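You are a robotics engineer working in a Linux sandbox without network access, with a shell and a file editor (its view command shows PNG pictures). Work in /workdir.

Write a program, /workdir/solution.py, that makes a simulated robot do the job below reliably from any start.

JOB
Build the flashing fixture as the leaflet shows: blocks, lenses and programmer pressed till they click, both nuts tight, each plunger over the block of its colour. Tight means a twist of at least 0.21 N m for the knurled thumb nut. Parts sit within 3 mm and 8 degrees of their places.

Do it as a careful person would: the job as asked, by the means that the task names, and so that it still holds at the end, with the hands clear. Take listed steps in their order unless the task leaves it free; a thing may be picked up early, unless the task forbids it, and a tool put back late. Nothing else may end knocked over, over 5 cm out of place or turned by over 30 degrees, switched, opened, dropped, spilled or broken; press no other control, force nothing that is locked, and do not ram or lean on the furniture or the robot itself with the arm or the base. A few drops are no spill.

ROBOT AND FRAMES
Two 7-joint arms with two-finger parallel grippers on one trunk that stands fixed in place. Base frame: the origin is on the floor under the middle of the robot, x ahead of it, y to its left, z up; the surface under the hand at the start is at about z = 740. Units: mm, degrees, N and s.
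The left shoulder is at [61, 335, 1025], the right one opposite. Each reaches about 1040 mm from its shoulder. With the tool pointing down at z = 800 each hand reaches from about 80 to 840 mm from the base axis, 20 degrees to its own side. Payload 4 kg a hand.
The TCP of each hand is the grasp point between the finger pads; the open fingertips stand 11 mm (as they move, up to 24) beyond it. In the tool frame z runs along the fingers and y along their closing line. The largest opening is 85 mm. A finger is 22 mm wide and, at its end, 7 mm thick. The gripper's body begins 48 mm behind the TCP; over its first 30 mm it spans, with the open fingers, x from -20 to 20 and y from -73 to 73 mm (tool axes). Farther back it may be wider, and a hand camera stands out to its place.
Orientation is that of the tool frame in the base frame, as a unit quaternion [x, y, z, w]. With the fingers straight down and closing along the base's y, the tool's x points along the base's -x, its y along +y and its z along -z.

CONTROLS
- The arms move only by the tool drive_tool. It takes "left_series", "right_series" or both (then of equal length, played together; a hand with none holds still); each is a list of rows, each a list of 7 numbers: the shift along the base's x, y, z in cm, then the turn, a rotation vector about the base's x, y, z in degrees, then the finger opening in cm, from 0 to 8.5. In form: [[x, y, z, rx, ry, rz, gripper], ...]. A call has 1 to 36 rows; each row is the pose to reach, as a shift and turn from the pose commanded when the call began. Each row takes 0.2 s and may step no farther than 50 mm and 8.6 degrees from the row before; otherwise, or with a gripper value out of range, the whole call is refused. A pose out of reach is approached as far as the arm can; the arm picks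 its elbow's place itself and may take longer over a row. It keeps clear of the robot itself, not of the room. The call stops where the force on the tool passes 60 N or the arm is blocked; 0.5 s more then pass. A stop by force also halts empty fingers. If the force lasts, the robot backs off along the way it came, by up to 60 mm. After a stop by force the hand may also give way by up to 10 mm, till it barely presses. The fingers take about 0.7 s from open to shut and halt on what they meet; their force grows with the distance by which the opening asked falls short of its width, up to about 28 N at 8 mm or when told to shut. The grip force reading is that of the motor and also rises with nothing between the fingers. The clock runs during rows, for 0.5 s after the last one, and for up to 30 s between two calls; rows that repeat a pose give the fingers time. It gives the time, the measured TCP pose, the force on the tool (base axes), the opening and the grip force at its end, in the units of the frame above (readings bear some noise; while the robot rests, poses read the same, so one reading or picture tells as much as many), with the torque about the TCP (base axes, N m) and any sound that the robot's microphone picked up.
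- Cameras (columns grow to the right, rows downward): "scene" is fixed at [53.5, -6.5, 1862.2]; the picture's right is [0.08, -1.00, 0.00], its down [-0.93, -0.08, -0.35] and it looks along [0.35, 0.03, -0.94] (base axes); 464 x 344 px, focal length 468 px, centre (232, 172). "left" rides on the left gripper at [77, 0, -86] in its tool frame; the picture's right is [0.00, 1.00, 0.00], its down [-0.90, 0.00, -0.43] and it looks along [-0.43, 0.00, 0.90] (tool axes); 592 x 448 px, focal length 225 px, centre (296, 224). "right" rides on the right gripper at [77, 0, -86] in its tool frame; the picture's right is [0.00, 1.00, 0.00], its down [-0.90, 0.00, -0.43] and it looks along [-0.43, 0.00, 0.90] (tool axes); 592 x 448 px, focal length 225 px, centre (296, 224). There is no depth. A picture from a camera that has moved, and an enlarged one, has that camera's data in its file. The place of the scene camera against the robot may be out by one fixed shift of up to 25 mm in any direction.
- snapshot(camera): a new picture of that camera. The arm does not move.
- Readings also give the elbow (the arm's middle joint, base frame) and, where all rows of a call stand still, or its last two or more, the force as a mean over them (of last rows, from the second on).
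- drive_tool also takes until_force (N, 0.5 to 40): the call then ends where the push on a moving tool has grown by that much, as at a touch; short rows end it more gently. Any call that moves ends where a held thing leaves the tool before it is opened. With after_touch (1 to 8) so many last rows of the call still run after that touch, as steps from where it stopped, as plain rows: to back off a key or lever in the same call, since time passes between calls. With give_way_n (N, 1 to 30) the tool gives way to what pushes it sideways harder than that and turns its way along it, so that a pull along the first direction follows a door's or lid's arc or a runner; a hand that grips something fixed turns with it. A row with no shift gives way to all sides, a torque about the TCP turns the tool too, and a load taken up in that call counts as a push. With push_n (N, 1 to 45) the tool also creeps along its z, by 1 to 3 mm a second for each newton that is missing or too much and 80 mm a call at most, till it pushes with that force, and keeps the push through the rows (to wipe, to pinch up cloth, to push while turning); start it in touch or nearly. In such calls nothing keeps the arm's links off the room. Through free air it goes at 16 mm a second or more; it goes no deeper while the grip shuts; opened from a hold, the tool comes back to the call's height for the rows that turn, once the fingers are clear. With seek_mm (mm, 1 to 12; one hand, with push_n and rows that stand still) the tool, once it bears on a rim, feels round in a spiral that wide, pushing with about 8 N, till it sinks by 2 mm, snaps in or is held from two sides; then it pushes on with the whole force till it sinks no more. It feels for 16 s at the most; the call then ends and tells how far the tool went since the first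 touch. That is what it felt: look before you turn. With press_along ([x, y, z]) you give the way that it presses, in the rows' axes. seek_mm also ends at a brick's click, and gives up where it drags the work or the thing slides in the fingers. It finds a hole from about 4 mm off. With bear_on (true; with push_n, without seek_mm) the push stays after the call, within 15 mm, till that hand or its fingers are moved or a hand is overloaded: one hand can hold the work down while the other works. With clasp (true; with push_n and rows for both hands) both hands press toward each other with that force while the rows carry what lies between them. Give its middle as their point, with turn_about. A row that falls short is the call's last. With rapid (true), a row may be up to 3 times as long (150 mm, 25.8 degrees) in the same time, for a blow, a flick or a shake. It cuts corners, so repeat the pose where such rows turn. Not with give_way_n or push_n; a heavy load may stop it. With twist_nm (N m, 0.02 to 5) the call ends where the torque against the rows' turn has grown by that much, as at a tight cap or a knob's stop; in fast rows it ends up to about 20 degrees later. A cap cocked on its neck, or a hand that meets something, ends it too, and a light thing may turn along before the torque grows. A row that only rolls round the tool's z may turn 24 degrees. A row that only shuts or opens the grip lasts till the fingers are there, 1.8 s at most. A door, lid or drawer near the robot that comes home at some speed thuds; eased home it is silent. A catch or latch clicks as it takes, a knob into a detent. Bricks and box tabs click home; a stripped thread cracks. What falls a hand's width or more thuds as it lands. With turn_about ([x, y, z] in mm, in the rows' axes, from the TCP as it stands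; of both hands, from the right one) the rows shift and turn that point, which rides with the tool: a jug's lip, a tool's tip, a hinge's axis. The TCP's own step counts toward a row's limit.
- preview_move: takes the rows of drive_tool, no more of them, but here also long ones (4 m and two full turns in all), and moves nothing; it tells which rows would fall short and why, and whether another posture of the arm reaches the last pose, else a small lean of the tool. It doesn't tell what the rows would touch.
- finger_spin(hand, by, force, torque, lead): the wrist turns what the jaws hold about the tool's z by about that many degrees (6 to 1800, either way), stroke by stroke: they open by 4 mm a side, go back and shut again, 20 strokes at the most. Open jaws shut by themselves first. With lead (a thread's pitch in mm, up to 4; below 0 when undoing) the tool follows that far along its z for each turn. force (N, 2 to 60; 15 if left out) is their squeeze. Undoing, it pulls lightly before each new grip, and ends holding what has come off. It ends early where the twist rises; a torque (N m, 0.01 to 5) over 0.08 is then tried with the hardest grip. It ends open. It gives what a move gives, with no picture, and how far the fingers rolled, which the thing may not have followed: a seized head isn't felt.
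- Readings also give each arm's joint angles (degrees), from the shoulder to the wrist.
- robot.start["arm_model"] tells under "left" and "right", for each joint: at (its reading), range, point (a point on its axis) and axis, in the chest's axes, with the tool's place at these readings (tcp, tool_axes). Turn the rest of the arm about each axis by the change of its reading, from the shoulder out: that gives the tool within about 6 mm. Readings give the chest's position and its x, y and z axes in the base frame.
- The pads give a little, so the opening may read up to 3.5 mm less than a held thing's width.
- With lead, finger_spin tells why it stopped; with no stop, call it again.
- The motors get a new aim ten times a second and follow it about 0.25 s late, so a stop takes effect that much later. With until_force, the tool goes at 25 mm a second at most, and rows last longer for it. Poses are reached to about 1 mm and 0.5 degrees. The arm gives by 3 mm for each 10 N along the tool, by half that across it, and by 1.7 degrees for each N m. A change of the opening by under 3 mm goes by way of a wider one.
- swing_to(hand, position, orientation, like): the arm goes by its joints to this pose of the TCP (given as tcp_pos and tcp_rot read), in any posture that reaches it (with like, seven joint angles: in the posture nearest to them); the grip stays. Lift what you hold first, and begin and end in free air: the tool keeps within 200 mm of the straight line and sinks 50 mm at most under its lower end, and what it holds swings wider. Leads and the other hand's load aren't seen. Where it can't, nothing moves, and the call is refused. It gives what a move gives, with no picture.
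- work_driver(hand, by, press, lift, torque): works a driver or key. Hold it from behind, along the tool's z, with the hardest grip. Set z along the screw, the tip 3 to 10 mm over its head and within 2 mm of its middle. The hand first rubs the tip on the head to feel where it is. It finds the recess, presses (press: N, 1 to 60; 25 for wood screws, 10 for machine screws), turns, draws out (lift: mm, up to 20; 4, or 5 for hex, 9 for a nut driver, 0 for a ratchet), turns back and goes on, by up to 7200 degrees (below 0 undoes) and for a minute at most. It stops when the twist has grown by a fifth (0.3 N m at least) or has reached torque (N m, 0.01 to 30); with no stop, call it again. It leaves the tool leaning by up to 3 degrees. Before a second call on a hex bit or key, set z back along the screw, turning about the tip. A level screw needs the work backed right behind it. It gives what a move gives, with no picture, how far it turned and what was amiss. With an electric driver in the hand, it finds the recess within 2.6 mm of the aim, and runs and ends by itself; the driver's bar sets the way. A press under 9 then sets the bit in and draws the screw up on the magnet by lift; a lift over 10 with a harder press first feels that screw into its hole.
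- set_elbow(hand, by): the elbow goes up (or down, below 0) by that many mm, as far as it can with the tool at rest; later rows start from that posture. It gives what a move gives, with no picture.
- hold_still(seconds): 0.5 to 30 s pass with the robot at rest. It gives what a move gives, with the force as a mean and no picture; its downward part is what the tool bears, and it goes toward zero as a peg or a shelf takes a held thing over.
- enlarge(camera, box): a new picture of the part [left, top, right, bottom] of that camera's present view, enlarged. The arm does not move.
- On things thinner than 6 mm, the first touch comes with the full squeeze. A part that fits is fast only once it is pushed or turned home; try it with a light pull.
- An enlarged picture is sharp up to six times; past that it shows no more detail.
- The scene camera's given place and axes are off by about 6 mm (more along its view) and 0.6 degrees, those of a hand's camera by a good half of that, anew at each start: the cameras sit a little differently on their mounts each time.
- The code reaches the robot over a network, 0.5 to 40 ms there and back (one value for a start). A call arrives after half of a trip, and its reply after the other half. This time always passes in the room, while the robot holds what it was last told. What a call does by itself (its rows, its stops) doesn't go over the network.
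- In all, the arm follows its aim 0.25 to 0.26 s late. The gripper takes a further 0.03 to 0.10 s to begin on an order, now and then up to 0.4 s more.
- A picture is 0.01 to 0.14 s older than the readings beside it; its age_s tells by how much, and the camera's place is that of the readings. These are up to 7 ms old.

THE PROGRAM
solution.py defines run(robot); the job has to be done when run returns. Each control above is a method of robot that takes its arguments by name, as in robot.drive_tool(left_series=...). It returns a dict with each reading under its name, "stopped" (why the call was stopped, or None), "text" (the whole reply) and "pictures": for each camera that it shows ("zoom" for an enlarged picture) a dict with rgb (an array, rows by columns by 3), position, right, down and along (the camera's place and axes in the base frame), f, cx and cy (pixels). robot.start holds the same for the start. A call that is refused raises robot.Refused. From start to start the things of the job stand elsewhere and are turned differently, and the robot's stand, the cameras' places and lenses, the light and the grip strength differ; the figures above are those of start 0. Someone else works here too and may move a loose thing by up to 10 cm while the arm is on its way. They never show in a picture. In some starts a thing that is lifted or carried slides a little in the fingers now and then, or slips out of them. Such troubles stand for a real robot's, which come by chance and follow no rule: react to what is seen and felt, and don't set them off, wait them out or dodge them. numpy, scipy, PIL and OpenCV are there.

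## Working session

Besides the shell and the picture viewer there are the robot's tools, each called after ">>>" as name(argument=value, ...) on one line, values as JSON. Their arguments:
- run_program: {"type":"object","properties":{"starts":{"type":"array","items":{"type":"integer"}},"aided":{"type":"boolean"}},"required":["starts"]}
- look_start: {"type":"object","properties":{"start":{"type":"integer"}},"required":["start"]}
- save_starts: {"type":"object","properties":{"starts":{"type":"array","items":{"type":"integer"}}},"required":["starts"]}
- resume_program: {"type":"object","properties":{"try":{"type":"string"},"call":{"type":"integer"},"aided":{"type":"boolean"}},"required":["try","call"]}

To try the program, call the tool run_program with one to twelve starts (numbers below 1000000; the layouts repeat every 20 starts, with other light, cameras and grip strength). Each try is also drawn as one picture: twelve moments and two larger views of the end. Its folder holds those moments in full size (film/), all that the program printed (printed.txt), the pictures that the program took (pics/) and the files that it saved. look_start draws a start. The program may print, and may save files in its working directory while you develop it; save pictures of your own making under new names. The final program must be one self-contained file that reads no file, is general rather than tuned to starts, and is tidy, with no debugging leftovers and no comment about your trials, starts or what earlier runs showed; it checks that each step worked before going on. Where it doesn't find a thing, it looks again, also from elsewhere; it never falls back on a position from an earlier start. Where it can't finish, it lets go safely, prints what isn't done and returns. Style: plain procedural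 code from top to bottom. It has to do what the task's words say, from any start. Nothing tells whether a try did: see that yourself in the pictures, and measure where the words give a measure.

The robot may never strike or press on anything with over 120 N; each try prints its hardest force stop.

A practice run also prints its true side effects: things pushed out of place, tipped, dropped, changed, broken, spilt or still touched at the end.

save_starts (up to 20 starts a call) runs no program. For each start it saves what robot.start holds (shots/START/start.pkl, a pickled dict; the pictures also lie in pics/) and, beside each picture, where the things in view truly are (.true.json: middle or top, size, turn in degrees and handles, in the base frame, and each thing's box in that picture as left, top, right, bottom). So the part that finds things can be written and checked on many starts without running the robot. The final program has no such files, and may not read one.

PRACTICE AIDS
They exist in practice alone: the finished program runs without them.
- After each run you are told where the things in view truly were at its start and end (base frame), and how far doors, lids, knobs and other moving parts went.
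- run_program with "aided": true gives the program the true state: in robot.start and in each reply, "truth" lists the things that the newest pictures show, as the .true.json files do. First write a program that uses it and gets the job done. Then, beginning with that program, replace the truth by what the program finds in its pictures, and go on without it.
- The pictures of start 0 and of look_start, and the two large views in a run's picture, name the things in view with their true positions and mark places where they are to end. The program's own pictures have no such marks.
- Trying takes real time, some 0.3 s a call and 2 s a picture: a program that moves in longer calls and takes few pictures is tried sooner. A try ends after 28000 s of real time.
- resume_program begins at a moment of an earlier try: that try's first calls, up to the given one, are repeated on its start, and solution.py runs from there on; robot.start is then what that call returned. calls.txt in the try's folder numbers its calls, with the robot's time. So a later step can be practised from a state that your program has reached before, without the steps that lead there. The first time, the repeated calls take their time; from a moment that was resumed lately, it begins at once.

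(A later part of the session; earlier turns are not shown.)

```bash
cd /workdir; cat src/a_geometry.py src/b_shapes.py
```

```text
"""Builds the flashing fixture: finds each part with the hand cameras, fits it, and checks it.

Units are mm, degrees and N. A pose is a 4 x 4 matrix in the robot's base frame.
"""
import cv2
import numpy as np
from numpy.linalg import inv as inverse
from scipy.spatial import cKDTree
from scipy.spatial.transform import Rotation

UP = np.array([0.0, 0.0, 1.0])


# ---------------------------------------------------------------- poses and solids

def shift(x=0.0, y=0.0, z=0.0):
    pose = np.eye(4)
    pose[:3, 3] = x, y, z
    return pose


def turn(x=0.0, y=0.0, z=0.0):
    """A pure rotation, given as a rotation vector in degrees."""
    pose = np.eye(4)
    pose[:3, :3] = cv2.Rodrigues(np.radians([x, y, z]))[0]
    return pose


def apply(pose, points):
    return np.asarray(points, float) @ pose[:3, :3].T + pose[:3, 3]


def nudged(pose, step):
    """The pose shifted by step[:3] and turned about its own origin by step[3:], in base axes."""
    result = turn(*step[3:]) @ pose
    result[:3, 3] = pose[:3, 3] + step[:3]
    return result


def between(start, end):
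    """The step for which nudged(start, step) is end."""
    spin = Rotation.from_matrix(end[:3, :3] @ start[:3, :3].T).as_rotvec(degrees=True)
    return np.concatenate([end[:3, 3] - start[:3, 3], spin])


def unit(vectors):
    vectors = np.asarray(vectors, float)
    return vectors / np.maximum(np.linalg.norm(vectors, axis=-1, keepdims=True), 1e-9)


def angle(a, b):
    return np.degrees(np.arccos(np.clip(unit(a) @ unit(b), -1, 1)))


def apart(a, b):
    """Horizontal distance between two poses."""
    return np.linalg.norm(a[:2, 3] - b[:2, 3])


def heading(vector):
    return np.degrees(np.arctan2(vector[1], vector[0]))


def box(length, width, low, high, x=0.0, y=0.0):
    """A solid is its middle, its half sizes, and whether it is round about z."""
    return [x, y, (low + high) / 2, length / 2, width / 2, (high - low) / 2, 0]


def rod(diameter, low, high, x=0.0, y=0.0):
    return [x, y, (low + high) / 2, diameter / 2, diameter / 2, (high - low) / 2, 1]


def distance_to(solids, points):
    """Distance of each point from the nearest solid; negative inside."""
    nearest = np.full(len(points), np.inf)
    for solid in solids:
        d = np.abs(points - solid[:3])
        if solid[6]:
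            d = np.column_stack([np.hypot(d[:, 0], d[:, 1]) - solid[3], d[:, 2] - solid[5]])
        else:
            d = d - solid[3:6]
        outside = np.maximum(d, 0)
        nearest = np.minimum(nearest, np.sqrt((outside * outside).sum(1)) + np.minimum(d.max(1), 0))
    return nearest


def hidden_by(solids, eye, points, margin=-0.2):
    """Whether the line from the eye to each point passes through a solid grown by margin."""
    solids = np.array(solids)[:, None]
    rays = points - eye
    rays[np.abs(rays) < 1e-6] = 1e-6
    origin, half = eye - solids[..., :3], solids[..., 3:6] + margin
    a, b = (-half - origin) / rays, (half - origin) / rays
    enter, leave = np.minimum(a, b).max(2), np.maximum(a, b).min(2)
    square = (rays[:, :2] ** 2).sum(1)
    middle = -(rays[:, :2] * origin[..., :2]).sum(2) / square
    spread = middle ** 2 - ((origin[..., :2] ** 2).sum(2) - half[..., 0] ** 2) / square
    root = np.where(solids[..., 6], np.sqrt(np.maximum(spread, 0)), np.inf)
    enter, leave = np.maximum(enter, middle - root), np.minimum(leave, middle + root)
    return ((enter < leave) & (enter < 1) & (leave > 0)).any(0)


def line(start, end, spacing):
    """Points along a line, each with its tangent, as rows of six."""
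    start, end = np.asarray(start, float), np.asarray(end, float)
    count = max(2, round(np.linalg.norm(end - start) / spacing))
    points = start + np.outer((np.arange(count) + 0.5) / count, end - start)
    return np.hstack([points, np.tile(unit(end - start), (count, 1))])


def circle(diameter, z, x=0.0, y=0.0, spacing=1.5):
    a = np.linspace(0, 2 * np.pi, max(10, round(np.pi * diameter / spacing)), endpoint=False)
    cos, sin, r = np.cos(a), np.sin(a), diameter / 2
    return np.column_stack([x + r * cos, y + r * sin, z + 0 * a, -sin, cos, 0 * a])


def rectangle(length, width, z, x=0.0, y=0.0, spacing=1.5):
    corners = [(x + i * length / 2, y + j * width / 2, z) for i, j in ((-1, -1), (1, -1), (1, 1), (-1, 1))]
    return np.vstack([line(corners[k - 1], corners[k], spacing) for k in range(4)])


def creases(solid, spacing=1.5):
    """The edges of a solid, as points with tangents."""
    x, y, z, a, b, c, is_round = solid
    if is_round:
        return np.vstack([circle(2 * a, z + s * c, x, y, spacing) for s in (-1, 1)])
    uprights = [line((x + i * a, y + j * b, z - c), (x + i * a, y + j * b, z + c), spacing)
                for i in (-1, 1) for j in (-1, 1)]
    return np.vstack([rectangle(2 * a, 2 * b, z + s * c, x, y, spacing) for s in (-1, 1)] + uprights)


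def skin(solid, spacing):
    """Points all over the surface of a solid."""
    x, y, z, a, b, c, is_round = solid
    grid = [np.linspace(-half, half, 2 + int(2 * half / spacing)) for half in (a, b, c)]
    points = np.stack(np.meshgrid(*grid), -1).reshape(-1, 3)
    points = points[(np.abs(points) > np.array([a, b, c]) - 1e-6).any(1)]
    if is_round:
        points[:, :2] *= np.minimum(1, a / np.maximum(np.hypot(*points[:, :2].T), 1e-6))[:, None]
    return points + (x, y, z)


# ---------------------------------------------------------------- the things of the job

TABLE = 740.0
DECK = 24.0
POSTS = (-115.0, 115.0)
SOCKETS = {"red": -62.0, "yellow": 0.0, "blue": 62.0}
LAMPS = {"green": (-88.0, -44.0), "red": (-26.0, -44.0)}
HEADER = (86.0, -46.0)

# Hue and its tolerance, then the ranges of saturation and of brightness against the table's.
PAINTS = dict(red=(0, 12, 0.35, 1, 0.15, 9), orange=(22, 9, 0.4, 1, 0.15, 9), yellow=(47, 15, 0.35, 1, 0.15, 9),
              green=(130, 35, 0.3, 1, 0.15, 9), blue=(224, 14, 0.42, 1, 0.15, 9), deck=(212, 10, 0.18, 0.62, 0.3, 9),
              white=(0, 180, 0, 0.25, 0.7, 9), bright=(0, 180, 0, 0.25, 1.2, 9), dark=(0, 180, 0, 0.3, 0, 0.78),
              brass=(42, 24, 0.03, 1, 0.4, 9), table=(0, 180, 0, 0.22, 0.5, 1.7))


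def shape(solids, coat, marks=(), sharp=None, spacing=1.5, **more):
    """A thing's solids, points that show its paint, its edges (those of the sharp solids, and marks) and its skin."""
    sharp = solids if sharp is None else sharp
    points = np.vstack([skin(solid, 3.5 if min(solid[3:5]) < 30 else 5 if solid[3] > 97 else 12) for solid in solids])
    points = points[distance_to(solids, points) > -0.5]
    middle = (points.min(0) + points.max(0)) / 2
    return dict(solids=solids, coat=np.asarray(coat, float)[:, :3], barrels=[solid for solid in sharp if solid[6]],
                edges=np.vstack([creases(solid, spacing) for solid in sharp] + list(marks)), skin=points,
                middle=middle, radius=np.linalg.norm(points - middle, axis=1).max(), **more)


def base_shape():
    slab = [box(279.6, 115.6, 0, DECK - 1)]
    posts = [rod(10, DECK, 95, x) for x in POSTS] + [rod(8, 95, 114.3, x) for x in POSTS]
    walls = [box(31 if j else 3, 3 if j else 31, DECK, DECK + 6, x + 14 * i, 14 * j)
             for x in SOCKETS.values() for i, j in ((-1, 0), (1, 0), (0, -1), (0, 1))]
    collars = [rod(16.1, DECK, DECK + 3, *lamp) for lamp in LAMPS.values()]
    pegs = [rod(8, DECK + 3, DECK + 13, *lamp) for lamp in LAMPS.values()]
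    header = [box(30.2, 10.2, DECK, DECK + 6, *HEADER)]
    marks = [circle(3.2, DECK + 0.1, x + i, j, 0.8) for x in SOCKETS.values() for i in (-6, 6) for j in (-6, 6)]
    marks += [rectangle(30.9, 30.9, DECK + 6, x) for x in SOCKETS.values()]
    marks += [circle(size, DECK + z, *lamp) for lamp in LAMPS.values() for size, z in ((22, 0.1), (16.1, 3))]
    marks += [creases(header[0], 2.5), creases(slab[0], 6)]
    return shape(slab + posts + walls + collars + pegs + header, rectangle(266, 104, DECK, spacing=15), marks, posts, 4,
                 surround=rectangle(310, 146, DECK, spacing=15))


def tray_shape(fittings, marks=()):
    rim = [box(309 if j else 4, 4 if j else 238, 0, 10, 152.5 * i, 117 * j) for i, j in ((-1, 0), (1, 0), (0, -1), (0, 1))]
    marks = [rectangle(length, length - 71, z, spacing=12) for length, z in ((309, 0), (309, 10), (302, 4))] + list(marks)
    return shape([box(309, 238, 0, 4)] + rim + fittings, rectangle(298, 227, 8, spacing=15), marks, fittings, 4,
                 surround=rectangle(333, 262, 8, spacing=15))


def leaflet_shape():
    steps = [box(193 - 0.62 * z, 420, z, z + 16, 0.31 * z) for z in range(0, 256, 16)]
    corners = [(-98, -211, 2), (60, -211, 257), (60, 211, 257), (-98, 211, 2)]
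    marks = [line(corners[k - 1], corners[k], 10) for k in range(4)]
    surround = [line((-110, -205, 4), (-110, 205, 4), 20)] + [line((-94, y, 4), (-94, 1.2 * y, 4), 5) for y in (-215, 215)]
    return shape(steps, line((-94, -208, 4), (-94, 208, 4), 10), marks, [], surround=np.vstack(surround))


def strip_shape(width, height, hole):
    holes = [circle(10.85, height, x) for x in POSTS] + [circle(hole, height, x) for x in SOCKETS.values()]
    return shape([box(259.8, width, 0, height)], rectangle(252, width - 9, height, spacing=10), holes, spacing=4,
                 surround=rectangle(276, width + 14, height, spacing=10), period=180, band=(0, height),
                 sides={0: width}, rests=[(0, 0, 180)])


def tube_shape(diameter, height):
    marks = [circle(12.5, 0), circle(12.5, height)]
    return shape([rod(diameter, 0, height)], circle((diameter + 12.5) / 2, height), marks,
                 period=0, flips=True, band=(0, height), sides={0: diameter}, rests=[(0, 0, 0), (0, 90, 180)])


def block_shape():
    body = [box(24, 24, 0.6, 15.3)]
    pins = [rod(2.2, 15, 25, i, j) for i in (-6, 6) for j in (-6, 6)]
    return shape(body + pins, skin(box(19, 19, 3, 13), 8), sharp=body,
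                 period=90, band=(1, 15), sides={0: 24}, rests=[(0, 0, 90), (0, 90, 360), (0, 180, 90)])


def lens_shape():
    solids = [rod(15.9, 0, 8.3), rod(13, 8.3, 12.8), rod(7, 12.8, 15.5)]
    lens = shape(solids, skin(rod(11, 3, 12), 5), [circle(15.9, 0)], [], dome=(7.95, 8.25),
                 period=0, band=(0, 8.5), sides={0: 16}, rests=[(0, 0, 0), (0, 90, 360), (0, 135, 360), (0, 180, 0)])
    return dict(lens, barrels=solids[:1])


def programmer_shape():
    solids = [box(35.1, 13.6, 8.1, 28.9), box(26, 6, 0, 8.1)]
    return shape(solids, skin(box(31, 10, 11, 26), 9), [rectangle(9, 3.4, 30)],
                 period=180, band=(9, 29), sides={0: 14, 90: 36},
                 rests=[(0, 0, 180), (0, 90, 360), (90, 0, 360), (0, 180, 180)])


def ring_shape():
    return shape([rod(48.1, 6.7, 15.7), rod(39.5, 0, 6.7)], circle(43, 15.7, spacing=5), [circle(37.7, 15.7), circle(33, 0)],
                 period=0, band=(7, 16), sides={0: 48}, rests=[(0, 0, 0), (0, 90, 360), (0, 180, 0)])


def nut_shape():
    return shape([rod(30, 4.9, 14.9), rod(16, 0, 4.9)], circle(20, 15, spacing=3), [circle(10.3, 0), circle(10.3, 14.9)],
                 period=0, band=(5, 15), sides={0: 30}, rests=[(0, 0, 0), (0, 90, 360), (0, 180, 0)])


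def plunger_shape():
    head, shaft = rod(22, 0, 12), rod(8, -35, 0)
    plunger = shape([head, shaft, rod(18, 12, 14), rod(5.1, -38, -35)], skin(rod(16, 3, 10), 6),
                    [circle(18, 14), circle(5.15, -38)], [head],
                    period=0, band=(0, 12), sides={0: 22}, rests=[(0, 79, 360), (0, 95, 360), (0, 180, 0)], usual=2)
    return dict(plunger, barrels=[head, shaft])


SHAPES = {
    "base": base_shape(),
    "rail tray": tray_shape([box(8, 124, 4, 16, x, 36) for x in (-92, 92)]),
    "rack tray": tray_shape([box(23.6, 170, 4, 34, 106.3), box(12, 34, 4, 10.3, -104, -64)],
                            [circle(9, 34, 106.3, y) for y in SOCKETS.values()]),
    "leaflet": leaflet_shape(),
    "block": block_shape(),
    "lens": lens_shape(),
    "programmer": programmer_shape(),
    "bush": tube_shape(22, 16),
    "plate": strip_shape(53.8, 8, 40.8),
    "ring": ring_shape(),
    "sleeve": tube_shape(19.9, 40),
    "bar": strip_shape(28.2, 10, 8.7),
    "nut": nut_shape(),
    "plunger": plunger_shape(),
}

KIT = [("base", "deck"), ("rail tray", "dark"), ("rack tray", "dark"), ("leaflet", "bright"), ("plate", "orange"),
       ("bar", "bright"), ("programmer", "orange"), *[("lens", colour) for colour in LAMPS],
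       *[(kind, colour) for kind in ("block", "plunger") for colour in SOCKETS],
       *[("bush", "brass")] * 2, *[("ring", "white")] * 3, *[("sleeve", "dark")] * 2, *[("nut", "white")] * 2]

things = []


def fingertip_reach(gap):
    """How far the fingertips stand beyond the TCP at this opening."""
    return np.interp(gap, (0, 15, 30, 45, 60, 72, 85), (23.8, 24.3, 23.6, 21.7, 18.8, 15.5, 10.9))


def finger_solids(gap):
    tip = fingertip_reach(gap)
    solids = [box(40, 146, -100, -48)]
    for side in (-1, 1):
        for length, inner, outer, low, high in ((22, 0, 7, -38, 0), (23, 7, 13.5, -38, -5.5),
                                                (30, 0, 21, -44, -31), (36, 0, 34, -56, -37), (38, 0, 44, -75, -56)):
            outer = min(outer, 75 - gap / 2)
            solids.append(box(length, outer - inner, tip + low, tip + high, 0, side * (gap + inner + outer) / 2))
    return solids


WRIST_SOLIDS = [rod(92, -360, -85), box(38, 46, -130, -77, 78), box(28, 46, -130, -76, -45), box(60, 92, -185, -130, 55)]
```

```bash
cd /workdir; cat src/c_vision.py
```

```text
# ---------------------------------------------------------------- fitting shapes to pictures

def project(picture, points):
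    """Pixel coordinates of points in the base frame; a pixel's middle is at a whole number."""
    local = (np.asarray(points, float) - picture["eye"][:3, 3]) @ picture["eye"][:3, :3]
    return picture["centre"] + picture["f"] * local[..., :2] / np.maximum(local[..., 2:], 1.0)


def on_level(picture, pixels, z):
    """The points at height z that these pixels show."""
    flat = (np.asarray(pixels, float) - picture["centre"]) / picture["f"]
    rays = flat @ picture["eye"][:3, :2].T + picture["eye"][:3, 2]
    return picture["eye"][:3, 3] + rays * (z - picture["eye"][2, 3]) / np.minimum(rays[..., 2:], -0.05)


def sample(image, pixels):
    pixels = np.asarray(pixels, np.float32)
    return cv2.remap(image, pixels[..., 0], pixels[..., 1], cv2.INTER_LINEAR, borderMode=cv2.BORDER_REPLICATE)


def scale_at(picture, point):
    """Pixels to a millimetre at a point."""
    return picture["f"] / max((point - picture["eye"][:3, 3]) @ picture["eye"][:3, 2], 1.0)


def middle_of(thing, pose=None):
    return apply(thing["pose"] if pose is None else pose, thing["middle"])


def in_view(picture, points, subject=None):
    """Whether each point lies in the picture, hidden neither by the hand nor by any thing but the subject."""
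    pixels = project(picture, points)
    seen = ((pixels > 3) & (pixels < np.array(picture["image"].shape[1::-1]) - 4)).all(1)
    eye = picture["eye"][:3, 3]
    screens = [(finger_solids(picture["gap"]), picture["tool"], picture["tool"][:3, 3], 90)]
    screens += [(thing["solids"], thing["pose"], middle_of(thing), thing["radius"])
                for thing in things if thing is not subject and thing["pose"] is not None]
    rays = unit(points - eye)
    for solids, pose, middle, radius in screens:
        near = seen & (((middle - eye) ** 2).sum() - (rays @ (middle - eye)) ** 2 < radius ** 2)
        if near.any():
            back = inverse(pose)
            seen[near] = ~hidden_by(solids, apply(back, eye), apply(back, points[near]), -0.4)
    return seen


def outline(shape, eye):
    """The edges of a shape that show from the eye, all in the shape's own frame."""
    edges = [shape["edges"]]
    for x, y, z, r, _, half, _ in shape["barrels"]:
        away = np.hypot(eye[0] - x, eye[1] - y)
        for side in (-1, 1) if away > 1.5 * r else ():
            a = np.arctan2(eye[1] - y, eye[0] - x) + side * np.arccos(r / away)
            foot = np.array([x + r * np.cos(a), y + r * np.sin(a), z])
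            edges.append(line(foot - half * UP, foot + half * UP, 1.5))
    if "dome" in shape:
        r, z = shape["dome"]
        sight = eye - z * UP
        near = r / np.linalg.norm(sight)
        across = unit(np.cross(sight, (0.6, 0.8, 0.0)))
        axes = np.array([across, np.cross(unit(sight), across), unit(sight)])
        rim = circle(2 * r * np.sqrt(1 - near ** 2), r * near, spacing=1.0)
        rim = np.hstack([rim[:, :3] @ axes + z * UP, rim[:, 3:] @ axes])
        edges.append(rim[rim[:, 2] > z])
    edges = np.vstack(edges)
    return edges[~hidden_by(shape["solids"], eye, edges[:, :3])]


def drawn(shape, pose, picture):
    """Where a shape's edges should show: their points, pixels and normals, and the share in view."""
    edges = outline(shape, apply(inverse(pose), picture["eye"][:3, 3]))
    points = apply(pose, edges[:, :3])
    pixels = project(picture, points)
    along = project(picture, points + 0.1 * edges[:, 3:] @ pose[:3, :3].T) - pixels
    useful = np.linalg.norm(along, axis=1) > 0.025 * scale_at(picture, pose[:3, 3])
    keep = useful & in_view(picture, points, shape)
    return points[keep], pixels[keep], unit(along[keep])[:, ::-1] * (1, -1), keep.sum() / max(useful.sum(), 1)


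def edge_offsets(picture, pixels, normals, reach):
    """How far along each normal the likeliest edge lies, within reach pixels, and its contrast."""
    steps = np.arange(-np.ceil(reach) - 1.5, np.ceil(reach) + 1.6, 0.5)
    profile = sample(picture["image"], pixels[:, None] + steps[:, None] * normals[:, None])
    slope = np.linalg.norm(profile[:, 4:] - profile[:, :-4], axis=2)
    steps = steps[3:-3]
    left, middle, right = slope[:, :-2], slope[:, 1:-1], slope[:, 2:]
    peaks = (middle >= left) & (middle >= right)
    best = np.argmax(peaks * np.sqrt(middle) * np.exp(-(steps / reach) ** 2), axis=1)
    left, middle, right, peaks = (a[np.arange(len(best)), best] for a in (left, middle, right, peaks))
    fine = 0.25 * (right - left) / np.maximum(2 * middle - left - right, 1e-3)
    return steps[best] + np.clip(fine, -0.25, 0.25), middle * peaks


def pull_on(picture, points, normals):
    """Pixels that each point moves along its normal for a millimetre along the base's axes."""
    axes = picture["eye"][:3, :3]
    local = (points - picture["eye"][:3, 3]) @ axes
    inward = -(normals * local[:, :2]).sum(1) / local[:, 2]
    return picture["f"] / local[:, 2:] * np.column_stack([normals, inward]) @ axes.T


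def fit(shape, guess, pictures, slack, reaches=(2.5, 1.5, 0.8, 0.5), axes=np.eye(3)):
    """Moves a shape onto the edges in the pictures.

    slack is how far the guess may be out along and about the given axes; reaches are the
    distances in mm within which edges are looked for, round by round. Gives the pose, and the
    matrix that tells how firmly the edges fix it.
    """
    frame = np.kron(np.eye(2), axes)
    stiffness = frame @ np.diag(1 / np.square(slack)) @ frame.T
    pose, firmness = guess, np.zeros((6, 6))
    for reach in reaches:
        rows, offsets, weights, limits = [], [], [], []
        for picture in pictures:
            points, pixels, normals, _ = drawn(shape, pose, picture)
            if len(points) < 8:
                continue
            limit = max(1.5, reach * scale_at(picture, pose[:3, 3]))
            offset, contrast = edge_offsets(picture, pixels, normals, limit)
            pull = pull_on(picture, points, normals)
            rows.append(np.hstack([pull, np.radians(np.cross(points - pose[:3, 3], pull))]))
            offsets.append(offset)
            weights.append(np.clip((contrast - picture["grain"]) / 20, 0, 1))
            limits.append(np.full(len(points), limit))
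        if not rows:
            break
        rows, offsets, weights, limits = map(np.concatenate, (rows, offsets, weights, limits))
        step, so_far = np.zeros(6), between(guess, pose)
        for share in (0.8, 0.5, 0.3, 0.3):
            trust = weights / (1 + ((offsets - rows @ step) / (share * limits)) ** 2) ** 2
            firmness = (rows.T * trust / 4) @ rows
            step = np.linalg.solve(firmness + stiffness, (rows.T * trust / 4) @ offsets - stiffness @ so_far)
        pose = nudged(pose, step)
    return pose, firmness


def support(shape, pose, picture):
    """The share of a shape's edges that the picture bears out, and the share that is in view."""
    _, pixels, normals, share = drawn(shape, pose, picture)
    if len(pixels) < 8:
        return 0.0, 0.0
    limit = max(1.0, 0.45 * scale_at(picture, pose[:3, 3]))
    offset, contrast = edge_offsets(picture, pixels, normals, limit)
    strength = np.clip((contrast - picture["grain"]) / 12, 0, 1)
    return float(np.mean(strength * (np.abs(offset) < limit))), share
```

```bash
cd /workdir; cat src/c_zfinding.py
```

```text
# ---------------------------------------------------------------- finding things

PLAN, PLAN_STEP = ((100, 1200), (-850, 850)), 3.0


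def painted(picture, paint):
    """The mask of the pixels that have this paint."""
    if "tones" not in picture:
        picture["tones"] = cv2.cvtColor(picture["image"] / robot_state[picture["hand"]]["grey"], cv2.COLOR_RGB2HSV)
    if paint not in picture:
        hue, tolerance, *ranges = PAINTS[paint]
        h, s, v = cv2.split(picture["tones"])
        picture[paint] = np.float32((np.abs((h - hue + 180) % 360 - 180) <= tolerance) & (s >= ranges[0])
                                    & (s <= ranges[1]) & (v >= ranges[2]) & (v <= ranges[3]))
    return picture[paint]


def table_grey(pictures):
    """The colour that the bare table has in a camera's pictures."""
    pixels = np.vstack([picture["image"][::6, ::6].reshape(-1, 3) for picture in pictures])
    _, saturation, value = cv2.cvtColor(pixels[None], cv2.COLOR_RGB2HSV)[0].T
    return np.median(pixels[(saturation < 0.35) & (value > np.percentile(value, 35))], axis=0)


def rating(thing, pose, pictures):
    """How well the pictures that show the place bear the thing out there, from 0 to 1."""
    total, weight = 0.0, 1e-6
    coat = apply(pose, thing["coat"])
    for picture in pictures:
        edges, share = support(thing, pose, picture)
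        seen = in_view(picture, coat, thing)
        if seen.any():
            paint = sample(painted(picture, thing["paint"]), project(picture, coat[seen])[None]).mean()
            total += share ** 2 * edges * min(1.0, paint / 0.7)
            weight += share ** 2
    return total / max(weight, 0.1)


def showing(pictures, thing, pose):
    """The pictures in whose frame a thing at this pose lies, wholly or in part."""
    middle = middle_of(thing, pose)
    return [picture for picture in pictures
            if (np.abs(project(picture, middle) - np.array(picture["image"].shape[1::-1]) / 2)
                < np.array(picture["image"].shape[1::-1]) / 2 + 0.6 * thing["radius"] * scale_at(picture, middle)).all()]


def coarse(picture, point):
    """A copy of the picture at about a pixel to the mm at a point, with its edges sorted by direction."""
    factor = min(1.0, round(1.1 / scale_at(picture, point), 1) or 0.1)
    if factor not in picture["copies"]:
        image = cv2.resize(picture["image"], None, fx=factor, fy=factor, interpolation=cv2.INTER_AREA)
        image = cv2.GaussianBlur(image, (0, 0), 0.4 if factor > 0.7 else 0.8)
        du, dv = (cv2.Sobel(image, cv2.CV_32F, i, 1 - i) / 4 for i in (1, 0))
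        uu, uv, vv = (du * du).sum(2), (du * dv).sum(2), (dv * dv).sum(2)
        size = np.sqrt(uu + vv)
        strength = np.maximum(size - picture["grain"] / 2, 0) / (size + 12)
        layers = [strength * ((np.cos(a) ** 2 * uu + np.sin(2 * a) * uv + np.sin(a) ** 2 * vv) / (size ** 2 + 1)) ** 4
                  for a in np.arange(12) * np.pi / 12]
        picture["copies"][factor] = dict(tool=picture["tool"], eye=picture["eye"], gap=picture["gap"], image=image,
                                         layers=np.float32(layers), f=picture["f"] * factor,
                                         centre=(picture["centre"] + 0.5) * factor - 0.5)
    return picture["copies"][factor]


def slide(thing, pose, picture, reach):
    """Slides a thing's edges over the picture by up to reach mm; gives the best match and the pose there."""
    middle = middle_of(thing, pose)
    small = coarse(picture, middle)
    _, pixels, normals, share = drawn(thing, pose, small)
    if len(pixels) < 8:
        return 0.0, pose
    half = int(reach * scale_at(small, middle)) + 1
    kinds = np.round(np.arctan2(normals[:, 1], normals[:, 0]) * 12 / np.pi).astype(int) % 12
    match = sum(cv2.getRectSubPix(small["layers"][kind], (2 * half + 1,) * 2, tuple(pixel))
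                for kind, pixel in zip(kinds, pixels.tolist())) / len(pixels)
    _, best, _, place = cv2.minMaxLoc(match)
    moved = on_level(small, project(small, middle) + place - half, middle[2])
    return best * min(1.0, 2 * share), shift(*(moved - middle)) @ pose


def plan_view(pictures, paint, z):
    """The table from above at height z: the share of the pictures in which each spot has the paint."""
    spots = np.stack(np.meshgrid(np.arange(*PLAN[0], PLAN_STEP), np.arange(*PLAN[1], PLAN_STEP), z), -1)[:, :, 0]
    total, count = np.zeros((2,) + spots.shape[:2], np.float32)
    for picture in pictures:
        pixels = project(picture, spots)
        inside = ((pixels > 0) & (pixels < picture["image"].shape[1::-1])).all(2)
        total += inside * sample(painted(picture, paint), pixels)
        count += inside
    return total / np.maximum(count, 1)


def plan_cells(points):
    return (points[..., :2] - (PLAN[0][0], PLAN[1][0])) / PLAN_STEP


def find_table(pictures):
    """Notes for each spot of the plan view how far inside the table's edge it lies."""
    bare = np.uint8(plan_view(pictures, "table", TABLE) > 0.5)
    for thing in things:
        if thing["pose"] is not None:
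            cv2.fillConvexPoly(bare, cv2.convexHull(np.int32(plan_cells(apply(thing["pose"], thing["skin"])))), 1)
    _, labels, boxes, _ = cv2.connectedComponentsWithStats(cv2.morphologyEx(bare, cv2.MORPH_OPEN, np.ones((5, 5))))
    cells = np.argwhere(labels == 1 + np.argmax(boxes[1:, 4]))[:, ::-1]
    table = cv2.fillConvexPoly(np.zeros(bare.shape, np.float32), cv2.convexHull(np.int32(cells)), 1)
    robot_state["table"] = cv2.distanceTransform(np.uint8(table), cv2.DIST_L2, 5) * PLAN_STEP


def from_edge(points):
    """How far points lie inside the table's edge."""
    return sample(robot_state["table"], plan_cells(points))


def likely_places(thing, pictures, z, count=4):
    """The poses at height z in which a thing's coat has its paint and its surround has not."""
    view = cv2.GaussianBlur(plan_view(pictures, thing["paint"], z + thing["coat"][0, 2]), (0, 0), 0.6)
    half = int(np.linalg.norm(thing["surround"][:, :2], axis=1).max() / PLAN_STEP) + 1
    best, yaws = np.zeros((2,) + view.shape)
    for yaw in range(-90, 90, 2):
        kernel = np.zeros((2 * half + 1,) * 2, np.float32)
        for points, sign in ((thing["coat"], 1), (thing["surround"][:, :3], -1)):
            cells = np.round(apply(turn(z=yaw), points) / PLAN_STEP + half).astype(int)
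            np.add.at(kernel, (cells[:, 1], cells[:, 0]), sign / len(points))
        match = cv2.filter2D(view, -1, kernel, borderType=cv2.BORDER_CONSTANT)
        yaws[match > best] = yaw
        best = np.maximum(best, match)
    poses = []
    for _ in range(count):
        column, row = cv2.minMaxLoc(best)[3]
        poses.append(shift(PLAN[0][0] + column * PLAN_STEP, PLAN[1][0] + row * PLAN_STEP, z) @ turn(z=yaws[row, column]))
        cv2.circle(best, (column, row), 20, 0, -1)
    return poses


def accent(thing, pose, pictures):
    """How much red there is where the base has its red socket; it tells the base's two ends apart."""
    if thing["kind"] != "base":
        return 0.0
    points = apply(pose, skin(box(40, 40, DECK + 5, DECK + 6, SOCKETS["red"]), 2))
    return max([sample(painted(picture, "red"), project(picture, points)[None]).mean() for picture in pictures] + [0])


def find_large(thing, pictures):
    """Finds a large thing by its outline; gives its rating and pose."""
    results = [(0.0, None)]
    for place in likely_places(thing, pictures, TABLE + 16 * (thing["kind"] in ("plate", "bar"))):
        for guess in (place, place @ turn(z=180)):
            views = showing(pictures, thing, guess)
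            pose = fit(thing, guess, views, (8, 8, 0.5, 0.1, 0.1, 4), (8, 5, 3, 2, 1.2))[0]
            results.append((rating(thing, pose, views) + accent(thing, pose, views), pose))
    return max(results, key=lambda result: result[0])


def calibrate(hand, base, pictures):
    """Finds how the hand's camera sits on its mount, and where the base is, from slanted views of the base."""
    for first in (True, False):
        system = np.diag(1 / np.square([10, 10, 0.1, 0.1, 0.1, 5, 4, 4, 5, 0.4, 0.4, 0.4]))
        sums = -system @ np.r_[0, 0, base["pose"][2, 3] - TABLE, 0, 0, 0, between(MOUNT, robot_state[hand]["mount"])]
        for picture in pictures:
            pose = base["pose"]
            if first:
                tries = [slide(base, shift(z=z) @ pose, picture, 25) for z in range(-12, 13, 4)]
                pose = max(tries, key=lambda result: result[0])[1]
            pose, firmness = fit(base, pose, [picture], (4, 4, 4, 1, 1, 2), (2.5, 1.5, 1, 0.6) if first else (0.6, 0.5))
            axes = picture["tool"][:3, :3]
            lever = np.radians(np.cross(axes.T, pose[:3, 3] - picture["eye"][:3, 3])).T
            rows = np.hstack([np.eye(6), -np.block([[axes, lever], [0 * axes, axes]])])
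            system += rows.T @ firmness @ rows
            sums += rows.T @ firmness @ between(base["pose"], pose)
        step = np.linalg.solve(system, sums)
        base["pose"] = nudged(base["pose"], step[:6])
        robot_state[hand]["mount"] = nudged(robot_state[hand]["mount"], step[6:])
        for picture in pictures:
            develop(picture)


def ground(point, subject):
    """The height of what a thing would rest on at this point."""
    level = TABLE
    for thing in things:
        if thing is not subject and thing["pose"] is not None and "surround" in thing:
            slab = thing["solids"][0]
            if (np.abs(apply(inverse(thing["pose"]), point)[:2]) < slab[3:5]).all():
                level = max(level, thing["pose"][2, 3] + 2 * slab[5])
    return level


def silhouette(thing, picture, grow):
    """The mask of the pixels that a thing's solids, grown by some mm, cover."""
    mask = np.zeros(picture["image"].shape[:2], np.uint8)
    signs = np.array([(i, j, k) for i in (-1, 1) for j in (-1, 1) for k in (-1, 1)])
    for solid in thing["solids"][1 if "tray" in thing["kind"] else 0:]:
        grown = np.add(solid, (0, 0, 0, grow, grow, grow, 0))
        points = creases(grown, 4)[:, :3] if solid[6] else grown[:3] + signs * grown[3:6]
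        pixels = np.clip(project(picture, apply(thing["pose"], points)), -9000, 9000)
        cv2.fillConvexPoly(mask, cv2.convexHull(np.int32(np.round(pixels))), 1)
    return mask


def patches(picture):
    """The patches of a picture that stand out from the table and that no known thing explains."""
    scale = scale_at(picture, on_level(picture, np.array(picture["image"].shape[1::-1]) / 2, TABLE))
    background = cv2.medianBlur(picture["rgb"], min(2 * int(30 * scale) + 1, 201)) + np.float32(12)
    strange = (np.abs(np.log((picture["image"] + 12) / background)).max(2) > 0.27).astype(np.uint8)
    strange[from_edge(on_level(picture, np.moveaxis(np.indices(strange.shape)[::-1], 0, -1), TABLE)) < 7] = 0
    for thing in things:
        if thing["pose"] is not None:
            strange[silhouette(thing, picture, 3) > 0] = 0
    strange = cv2.morphologyEx(strange, cv2.MORPH_OPEN, np.ones((int(2 * scale) + 1,) * 2, np.uint8))
    joined = cv2.morphologyEx(strange, cv2.MORPH_CLOSE, np.ones((int(6 * scale) + 1,) * 2, np.uint8))
    count, labels, boxes, _ = cv2.connectedComponentsWithStats(joined)
    return [np.argwhere((labels == label) & (strange > 0))[:, ::-1]
            for label in range(1, count) if 50 < boxes[label, 4] / scale ** 2 < 9000]


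def resting(thing, picture, pixel, any_way):
    """The poses in which a thing might rest with its middle at this pixel."""
    poses = []
    for *tilt, period in thing["rests"] if any_way else thing["rests"][:thing.get("usual", 1)]:
        points = apply(turn(*tilt), thing["skin"] - thing["middle"])
        foot = points[points[:, 2] < points[:, 2].min() + 0.2].mean(0)
        for yaw in range(0, max(period, 1), 12):
            level = ground(on_level(picture, pixel, TABLE - foot[2]) + apply(turn(z=yaw), foot), thing)
            poses.append(shift(*on_level(picture, pixel, level - foot[2])) @ turn(z=yaw) @ turn(*tilt) @ shift(*-thing["middle"]))
    return poses


def settle_on(thing, guess, pictures, reaches=(2.5, 1.5, 1.0, 0.7)):
    """Fits a loose thing, which may lean a little, to the pictures."""
    return fit(thing, guess, pictures, (4, 4, 1.5, 3, 3, 10), reaches)[0]


def candidates(thing, picture, patch, any_way):
    """The best matches of a thing in a patch of a picture, each with its pose."""
    spots = on_level(picture, patch, TABLE + 12)
    low, high = spots.min(0), spots.max(0)
    scale = scale_at(picture, (low + high) / 2)
    if painted(picture, thing["paint"])[patch[:, 1], patch[:, 0]].sum() < 25 * scale ** 2 and thing["kind"] != "nut":
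        return []
    pixel = project(picture, (low + high) / 2)
    reach = (high - low).max() / 2 + thing["radius"] / 2
    matches = [slide(thing, pose, picture, reach) for pose in resting(thing, picture, pixel, any_way)]
    return sorted(matches, key=lambda match: -match[0])[:6 if any_way else 3]


def find_small(wanted, pictures, any_way=False, least=0.42):
    """Looks for small things in the pictures and notes the poses of those that it finds."""
    for _ in range(3):
        missing = [thing for thing in wanted if thing["pose"] is None]
        sorts = {(thing["kind"], thing["paint"]): thing for thing in missing}
        sightings = []
        for picture in pictures if missing else ():
            for patch in patches(picture):
                for sort, thing in sorts.items():
                    for match, guess in candidates(thing, picture, patch, any_way):
                        if match > 0.15 and rating(thing, guess, [picture]) > 0.1:
                            views = showing(pictures, thing, guess)
                            pose = settle_on(thing, guess, views)
                            sightings.append((rating(thing, pose, views), sort, pose))
        for score, sort, pose in sorted(sightings, key=lambda sighting: -sighting[0]):
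            thing = next((t for t in missing if t["pose"] is None and (t["kind"], t["paint"]) == sort), None)
            SEEN.append((score, sort, pose)) #DEV
            if score > least and thing and not crowded(thing, pose):
                thing["pose"], thing["score"] = pose, score
        if all(thing["pose"] is None for thing in missing):
            break


def unexplained(thing, pictures):
    """The places where the pictures show something unknown, those with most of the thing's paint first."""
    places = []
    for picture in pictures:
        for patch in patches(picture):
            place = on_level(picture, patch.mean(0), TABLE + 10)
            area = painted(picture, thing["paint"])[patch[:, 1], patch[:, 0]].sum() / scale_at(picture, place) ** 2
            same = next((other for other in places if np.linalg.norm(other[1] - place) < 30), None)
            if same:
                same[0] += min(area, 300)
            elif area > 25:
                places.append([min(area, 300), place])
    return [place for _, place in sorted(places, key=lambda item: -item[0])]


def crowded(thing, pose):
    """Whether a thing at this pose would lie inside another."""
    points = apply(pose, thing["skin"] * 0.7 + thing["middle"] * 0.3)
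    return any((distance_to(other["solids"], apply(inverse(other["pose"]), points)) < 0).mean() > 0.25
               for other in things if other is not thing and other["pose"] is not None)
SEEN = [] #DEV
```

```bash
cd /workdir; cat src/d_arm.py
```

```text
# ---------------------------------------------------------------- the arms

HANDS = ("left", "right")
DOWN = turn(y=180)
MOUNT = shift(76.5, 0, -85.8) @ turn(y=-25.5) @ turn(z=90)
UPPER_ARM, FOREARM, WRIST = 421.0, 314.5, 309.5

robot_state = {}


def call(control, **arguments):
    reply = getattr(robot_state["robot"], control)(**arguments)
    if "left_tcp_pos" in reply:
        robot_state["reading"] = reply
        robot_state["heard"] += str(reply.get("heard", ""))
    return reply


def reading(hand, name):
    return np.array(robot_state["reading"][f"{hand}_{name}"], float)


def measured(hand):
    pose = shift(*reading(hand, "tcp_pos"))
    pose[:3, :3] = Rotation.from_quat(reading(hand, "tcp_rot")).as_matrix()
    return pose


def connect(robot):
    robot_state.update(robot=robot, reading=robot.start, heard="")
    things[:] = [dict(SHAPES[kind], kind=kind, paint=paint, pose=None, fitted=False) for kind, paint in KIT]
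    for hand in HANDS:
        shoulder = np.add(robot.start["chest position"], robot.start["arm_model"][hand]["point"][0])
        shoulder[2] = robot.start["chest position"][2] + robot.start["arm_model"][hand]["point"][1][2]
        robot_state[hand] = dict(aim=measured(hand), samples=1, gap=85.0, mount=MOUNT, calibrated=False,
                                 shoulder=shoulder, held=None, grip=None)


def aim(hand):
    """The pose that the hand was last told to take."""
    return robot_state[hand]["aim"]


def forget_aim(hand):
    robot_state[hand].update(aim=measured(hand), samples=0)


def note_pose(hand):
    """Refines what is known of the aim by the pose of a hand that rests in free air."""
    arm = robot_state[hand]
    arm["samples"] = min(arm["samples"] + 1, 4)
    arm["aim"] = nudged(arm["aim"], between(arm["aim"], measured(hand)) / arm["samples"])


def rows_for(hand, poses, gap):
    steps = [between(aim(hand), pose) for pose in poses]
    return {f"{hand}_series": [[*map(float, step[:3] / 10), *map(float, step[3:]), float(gap) / 10] for step in steps]}


def drive(hand, poses, gap=None, **options):
    """Plays the poses as rows, in as many calls as it takes; ends early where a call is stopped."""
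    arm = robot_state[hand]
    arm["gap"] = arm["gap"] if gap is None else float(np.clip(gap, 0, 85))
    poses = list(poses)
    while True:
        count = 1
        while count < min(36, len(poses)) and np.linalg.norm(between(arm["aim"], poses[count])[3:]) < 165:
            count += 1
        reply = call("drive_tool", **rows_for(hand, poses[:count], arm["gap"]), **options)
        arm["aim"], poses = poses[count - 1], poses[count:]
        if reply["stopped"] or "out of reach" in reply["text"] or not arrived(hand, arm["aim"], 15):
            forget_aim(hand)
            return reply
        if not poses:
            return reply


def straight(start, end, step=40.0):
    whole = between(start, end)
    count = int(np.ceil(max(np.linalg.norm(whole[:3]) / step, np.linalg.norm(whole[3:]) / 7.5, 0.5)))
    return [nudged(start, whole * k / count) for k in range(1, count + 1)]


def move(hand, goal, step=40.0, gap=None, **options):
    return drive(hand, straight(aim(hand), goal, step), gap, **options)


def set_gap(hand, gap):
    return drive(hand, [aim(hand)] * 2, gap)


def arrived(hand, goal, within):
    return np.abs(between(goal, measured(hand))).max() < within


def strain(hand, pose):
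    """How near the arm comes to a joint's end in this pose, elbow up: 0 is at ease, over 1 too near."""
    x_axis, y_axis, z_axis = pose[:3, :3].T
    span = pose[:3, 3] - WRIST * z_axis - robot_state[hand]["shoulder"]
    length = np.linalg.norm(span)
    if not 255 < length < 733 or span[0] < 60:
        return 9.0
    elbow_axis = unit([-span[1], span[0], 0])
    along = (UPPER_ARM ** 2 - FOREARM ** 2 + length ** 2) / (2 * length)
    elbow = (along * span + np.sqrt(UPPER_ARM ** 2 - along ** 2) * np.cross(span, elbow_axis)) / length
    forearm = (span - elbow) / FOREARM
    wrist_axis = np.cross(forearm, z_axis)
    wrist_axis = unit(wrist_axis * np.sign(wrist_axis @ elbow_axis + 1e-9) + 0.03 * elbow_axis)
    roll = np.degrees(np.arctan2(wrist_axis @ x_axis, -wrist_axis @ y_axis))
    return max(0.0, (length - 620) / 108, (340 - length) / 75, (angle(forearm, z_axis) - 85) / 28,
               (abs(roll) - 100) / 62, (angle(wrist_axis, elbow_axis) - 45) / 33)


def bearing(hand, point):
    return heading(point - robot_state[hand]["shoulder"])


def lean_of(pose):
    """The rotation vector that takes a tool pointing down to this one's slant."""
    return unit(np.cross(-UP, pose[:3, 2])) * angle(-UP, pose[:3, 2])


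def tool_pose(hand, point, roll=0.0, lean=(0.0, 0.0, 0.0)):
    """The tool at a point; with no roll, its camera is on the side away from the shoulder."""
    slant = turn(*lean)
    wrist = point + WRIST * slant[:3, 2]
    return shift(*point) @ slant @ turn(z=bearing(hand, wrist) + roll + 180) @ DOWN


def roll_of(hand, pose):
    unrolled = tool_pose(hand, pose[:3, 3], 0, lean_of(pose))
    return -heading(unrolled[:3, :3].T @ pose[:3, 0])


def glide(hand, start, end):
    """Poses along a straight line, turning the way that keeps the wrist off its stop."""
    ends = [np.array([*pose[:3, 3], roll_of(hand, pose), *lean_of(pose)]) for pose in (start, end)]
    count = len(straight(start, end))
    while True:
        blends = np.linspace(ends[0], ends[1], count + 1)
        poses = [tool_pose(hand, b[:3], b[3], b[4:]) for b in blends]
        sharpest = max(np.linalg.norm(between(a, b)[3:]) for a, b in zip(poses, poses[1:]))
        if sharpest < 8:
            return poses[1:]
        count = max(count + 1, int(count * min(sharpest / 7.5, 3)))


def at_height(pose, z):
    return shift(z=z - pose[2, 3]) @ pose


def cloud(*ignore):
    """Points on everything that is known to stand on the table."""
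    clouds = [apply(thing["pose"], thing["skin"]) for thing in things
              if thing["pose"] is not None and all(thing is not other for other in ignore)]
    return np.vstack(clouds + [np.zeros((0, 3))])


def clearance(solids, pose, points, enough=30.0):
    """The room between solids at a pose and the points or the table, as far as it matters."""
    solids = np.array(solids)
    slant = pose[2, :3]
    sideways = np.where(solids[:, 6], solids[:, 3] * np.hypot(*slant[:2]), solids[:, 3:5] @ np.abs(slant[:2]))
    room = min(enough, (pose[2, 3] + solids[:, :3] @ slant - sideways - solids[:, 5] * abs(slant[2])).min() - TABLE)
    local = apply(inverse(pose), points)
    low, high = solids[:, :3] - solids[:, 3:6] - enough, solids[:, :3] + solids[:, 3:6] + enough
    local = local[((local > low.min(0)) & (local < high.max(0))).all(1)]
    for solid, a, b in zip(solids, low, high):
        near = local[((local > a) & (local < b)).all(1)]
        if len(near):
            room = min(room, distance_to([solid], near).min())
    return room


def hand_room(hand, pose, points, gap=None, enough=30.0):
    """The room round a hand and what it holds."""
    arm = robot_state[hand]
    gap = reading(hand, "finger_gap") if gap is None else gap
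    room = clearance(finger_solids(float(gap)) + WRIST_SOLIDS, pose, points, enough)
    if arm["held"]:
        room = min(room, clearance(arm["held"]["solids"], pose @ arm["grip"], points, enough))
    return room


def reachable(hand, poses):
    """Asks the robot whether the hand can pass through the poses."""
    poses = poses[::-1][::max(1, -(-len(poses) // 36))][::-1]
    try:
        return "short" not in call("preview_move", **rows_for(hand, poses, robot_state[hand]["gap"]))["text"]
    except robot_state["robot"].Refused:
        return True


def ways_between(hand, start, goal):
    """Corners for a way from one pose to another: low and direct ones first, then ones by a pose drawn at random."""
    low, high = sorted((start[2, 3], goal[2, 3]))
    for z in [high] + [z for z in TABLE + np.array([100, 140, 185, 230, 290, 350]) if z > low + 15]:
        yield [at_height(start, z), at_height(goal, z)]
        if z < high:
            yield [at_height(pose, max(z, pose[2, 3])) for pose in (start, goal)]
    chance = np.random.default_rng(0)
    for _ in range(400):
        point = (start[:3, 3] + goal[:3, 3]) / 2 + chance.normal(0, 130, 3)
        hub = tool_pose(hand, np.array([*point[:2], TABLE + chance.uniform(130, 330)]), chance.uniform(-70, 70))
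        yield [shift(z=chance.uniform(0, max(hub[2, 3] - start[2, 3], 0))) @ start, hub,
               shift(z=chance.uniform(0, max(hub[2, 3] - goal[2, 3], 0))) @ goal]


def route(hand, goal):
    """The poses of a free way to the goal that the arm can follow. None if there is none."""
    start = aim(hand)
    points = cloud(robot_state[hand]["held"])
    allowed = max(1.0, strain(hand, start), strain(hand, goal)) + 0.08
    needed = min(20.0, hand_room(hand, start, points) - 2, hand_room(hand, goal, points) - 2)
    for corners in ways_between(hand, start, goal):
        if any(strain(hand, corner) > allowed for corner in corners):
            continue
        poses, last = [], start
        for corner in corners + [goal]:
            if np.abs(between(last, corner)).max() > 0.01:
                poses += poses[-1:] + glide(hand, last, corner)
                last = corner
        if all(strain(hand, p) < allowed for p in poses) and all(hand_room(hand, p, points) > needed for p in poses):
            return poses + [goal]
    return None


def raise_elbow(hand):
    """Brings the elbow back up where it has swung aside."""
    shoulder = robot_state[hand]["shoulder"]
    span = unit(aim(hand)[:3, 3] - WRIST * aim(hand)[:3, 2] - shoulder)
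    elbow = reading(hand, "elbow") - shoulder
    if angle(elbow - span * (elbow @ span), UP - span * span[2]) > 30:
        call("set_elbow", hand=hand, by=200)
        forget_aim(hand)


def park_pose(hand):
    shoulder = robot_state[hand]["shoulder"]
    return tool_pose(hand, shoulder + (230, 330 * np.sign(shoulder[1]), 30))


def travel(hand, goal, gap=None):
    """Takes a hand to the goal through free air, the other hand out of its way. True if it got there."""
    other = HANDS[hand == "left"]
    if apart(aim(other), park_pose(other)) > 30:
        drive(other, route(other, park_pose(other)) or straight(aim(other), aim(other)))
    for _ in range(3):
        poses = route(hand, goal)
        if poses is None:
            return False
        if drive(hand, poses, gap)["stopped"]:
            return False
        if arrived(hand, goal, 8):
            raise_elbow(hand)
            return True
        call("set_elbow", hand=hand, by=200)
        forget_aim(hand)
    return False


# ---------------------------------------------------------------- taking pictures

def bare_picture(hand, tool):
    return dict(hand=hand, tool=tool, eye=tool @ robot_state[hand]["mount"], f=224.7, centre=np.array([295.5, 223.5]))


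def take_picture(hand, points, margin=0.0):
    """A picture from the hand's camera, enlarged to show these points and a margin in mm round them."""
    tool = measured(hand)
    view = bare_picture(hand, tool)
    full = np.array(robot_state["robot"].start["pictures"][hand]["rgb"].shape[1::-1], float)
    view.update(f=robot_state["robot"].start["pictures"][hand]["f"], centre=full / 2)
    pixels = np.clip(project(view, np.atleast_2d(points)), 0, full)
    pad = margin * scale_at(view, np.atleast_2d(points).mean(0))
    size = full * np.clip(((np.ptp(pixels, axis=0) + 2 * pad) / full).max(), 1 / 6, 0.99)
    corner = np.clip((pixels.min(0) + pixels.max(0) - size) / 2, 0, full - size)
    zoom = call("enlarge", camera=hand, box=[*map(float, corner), *map(float, corner + size)])["pictures"]["zoom"]
    axes = Rotation.from_matrix(np.array([zoom["right"], zoom["down"], zoom["along"]]).T).as_matrix()
    tool[:3, :3] = axes @ MOUNT[:3, :3].T
    picture = dict(hand=hand, tool=tool, f=zoom["f"], centre=np.array([zoom["cx"], zoom["cy"]]) - 0.5,
                   rgb=np.ascontiguousarray(zoom["rgb"], np.uint8), gap=float(reading(hand, "finger_gap")))
    return develop(picture)


def develop(picture):
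    """Adds what the fitting needs: the camera's pose, a smoothed image and its grain."""
    image = cv2.GaussianBlur(picture["rgb"].astype(np.float32), (0, 0), 0.9)
    picture.update(eye=picture["tool"] @ robot_state[picture["hand"]]["mount"], image=image, copies={},
                   grain=2 * float(np.median(np.linalg.norm(image[:, 2:] - image[:, :-2], axis=2))))
    return picture


def settle(hand):
    call("hold_still", seconds=0.5)
    log("  settle", hand, between(aim(hand), measured(hand)), robot_state[hand]["samples"]) #DEV
    note_pose(hand)


def view_pose(hand, target, distance, roll, lean):
    """The tool's pose that puts its camera at a distance from the target, looking along the tool's z."""
    pose = tool_pose(hand, target, roll, lean)
    for _ in range(3):
        point = target - pose[:3, :3] @ (MOUNT[:3, 3] + (0, 0, distance))
        pose = tool_pose(hand, point, roll, lean)
    return pose


def viewpoints(hand, target, distance, rolls=range(-120, 121, 30), near=None):
    """Poses for a look down at the target, each with its cost, cheapest first."""
    outward = turn(z=bearing(hand, target))[:3, 1]
    near = aim(hand) if near is None else near
    views = []
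    for slant in (0, 10, 20, 30, 42, -12, -25):
        for roll in rolls:
            pose = view_pose(hand, target, distance, roll, -slant * outward)
            effort = strain(hand, pose)
            if effort < 0.9:
                views.append((abs(slant) / 10 + effort + abs(roll - roll_of(hand, near)) / 150, pose))
    return sorted(views, key=lambda view: view[0])


def look_down(hand, target, distance, half_size, **choice):
    """A picture of the table round the target, from as nearly overhead as the hand can get."""
    points = cloud(robot_state[hand]["held"])
    free = (pose for _, pose in viewpoints(hand, target, distance, **choice) if hand_room(hand, pose, points) > 22)
    for _, pose in zip(range(3), free):
        if travel(hand, pose):
            settle(hand)
            corners = np.array([(i, j, 0) for i in (-1, 1) for j in (-1, 1)]) * (0.72 * half_size, half_size, 0)
            return take_picture(hand, target + corners @ pose[:3, :3].T)
    return None
```

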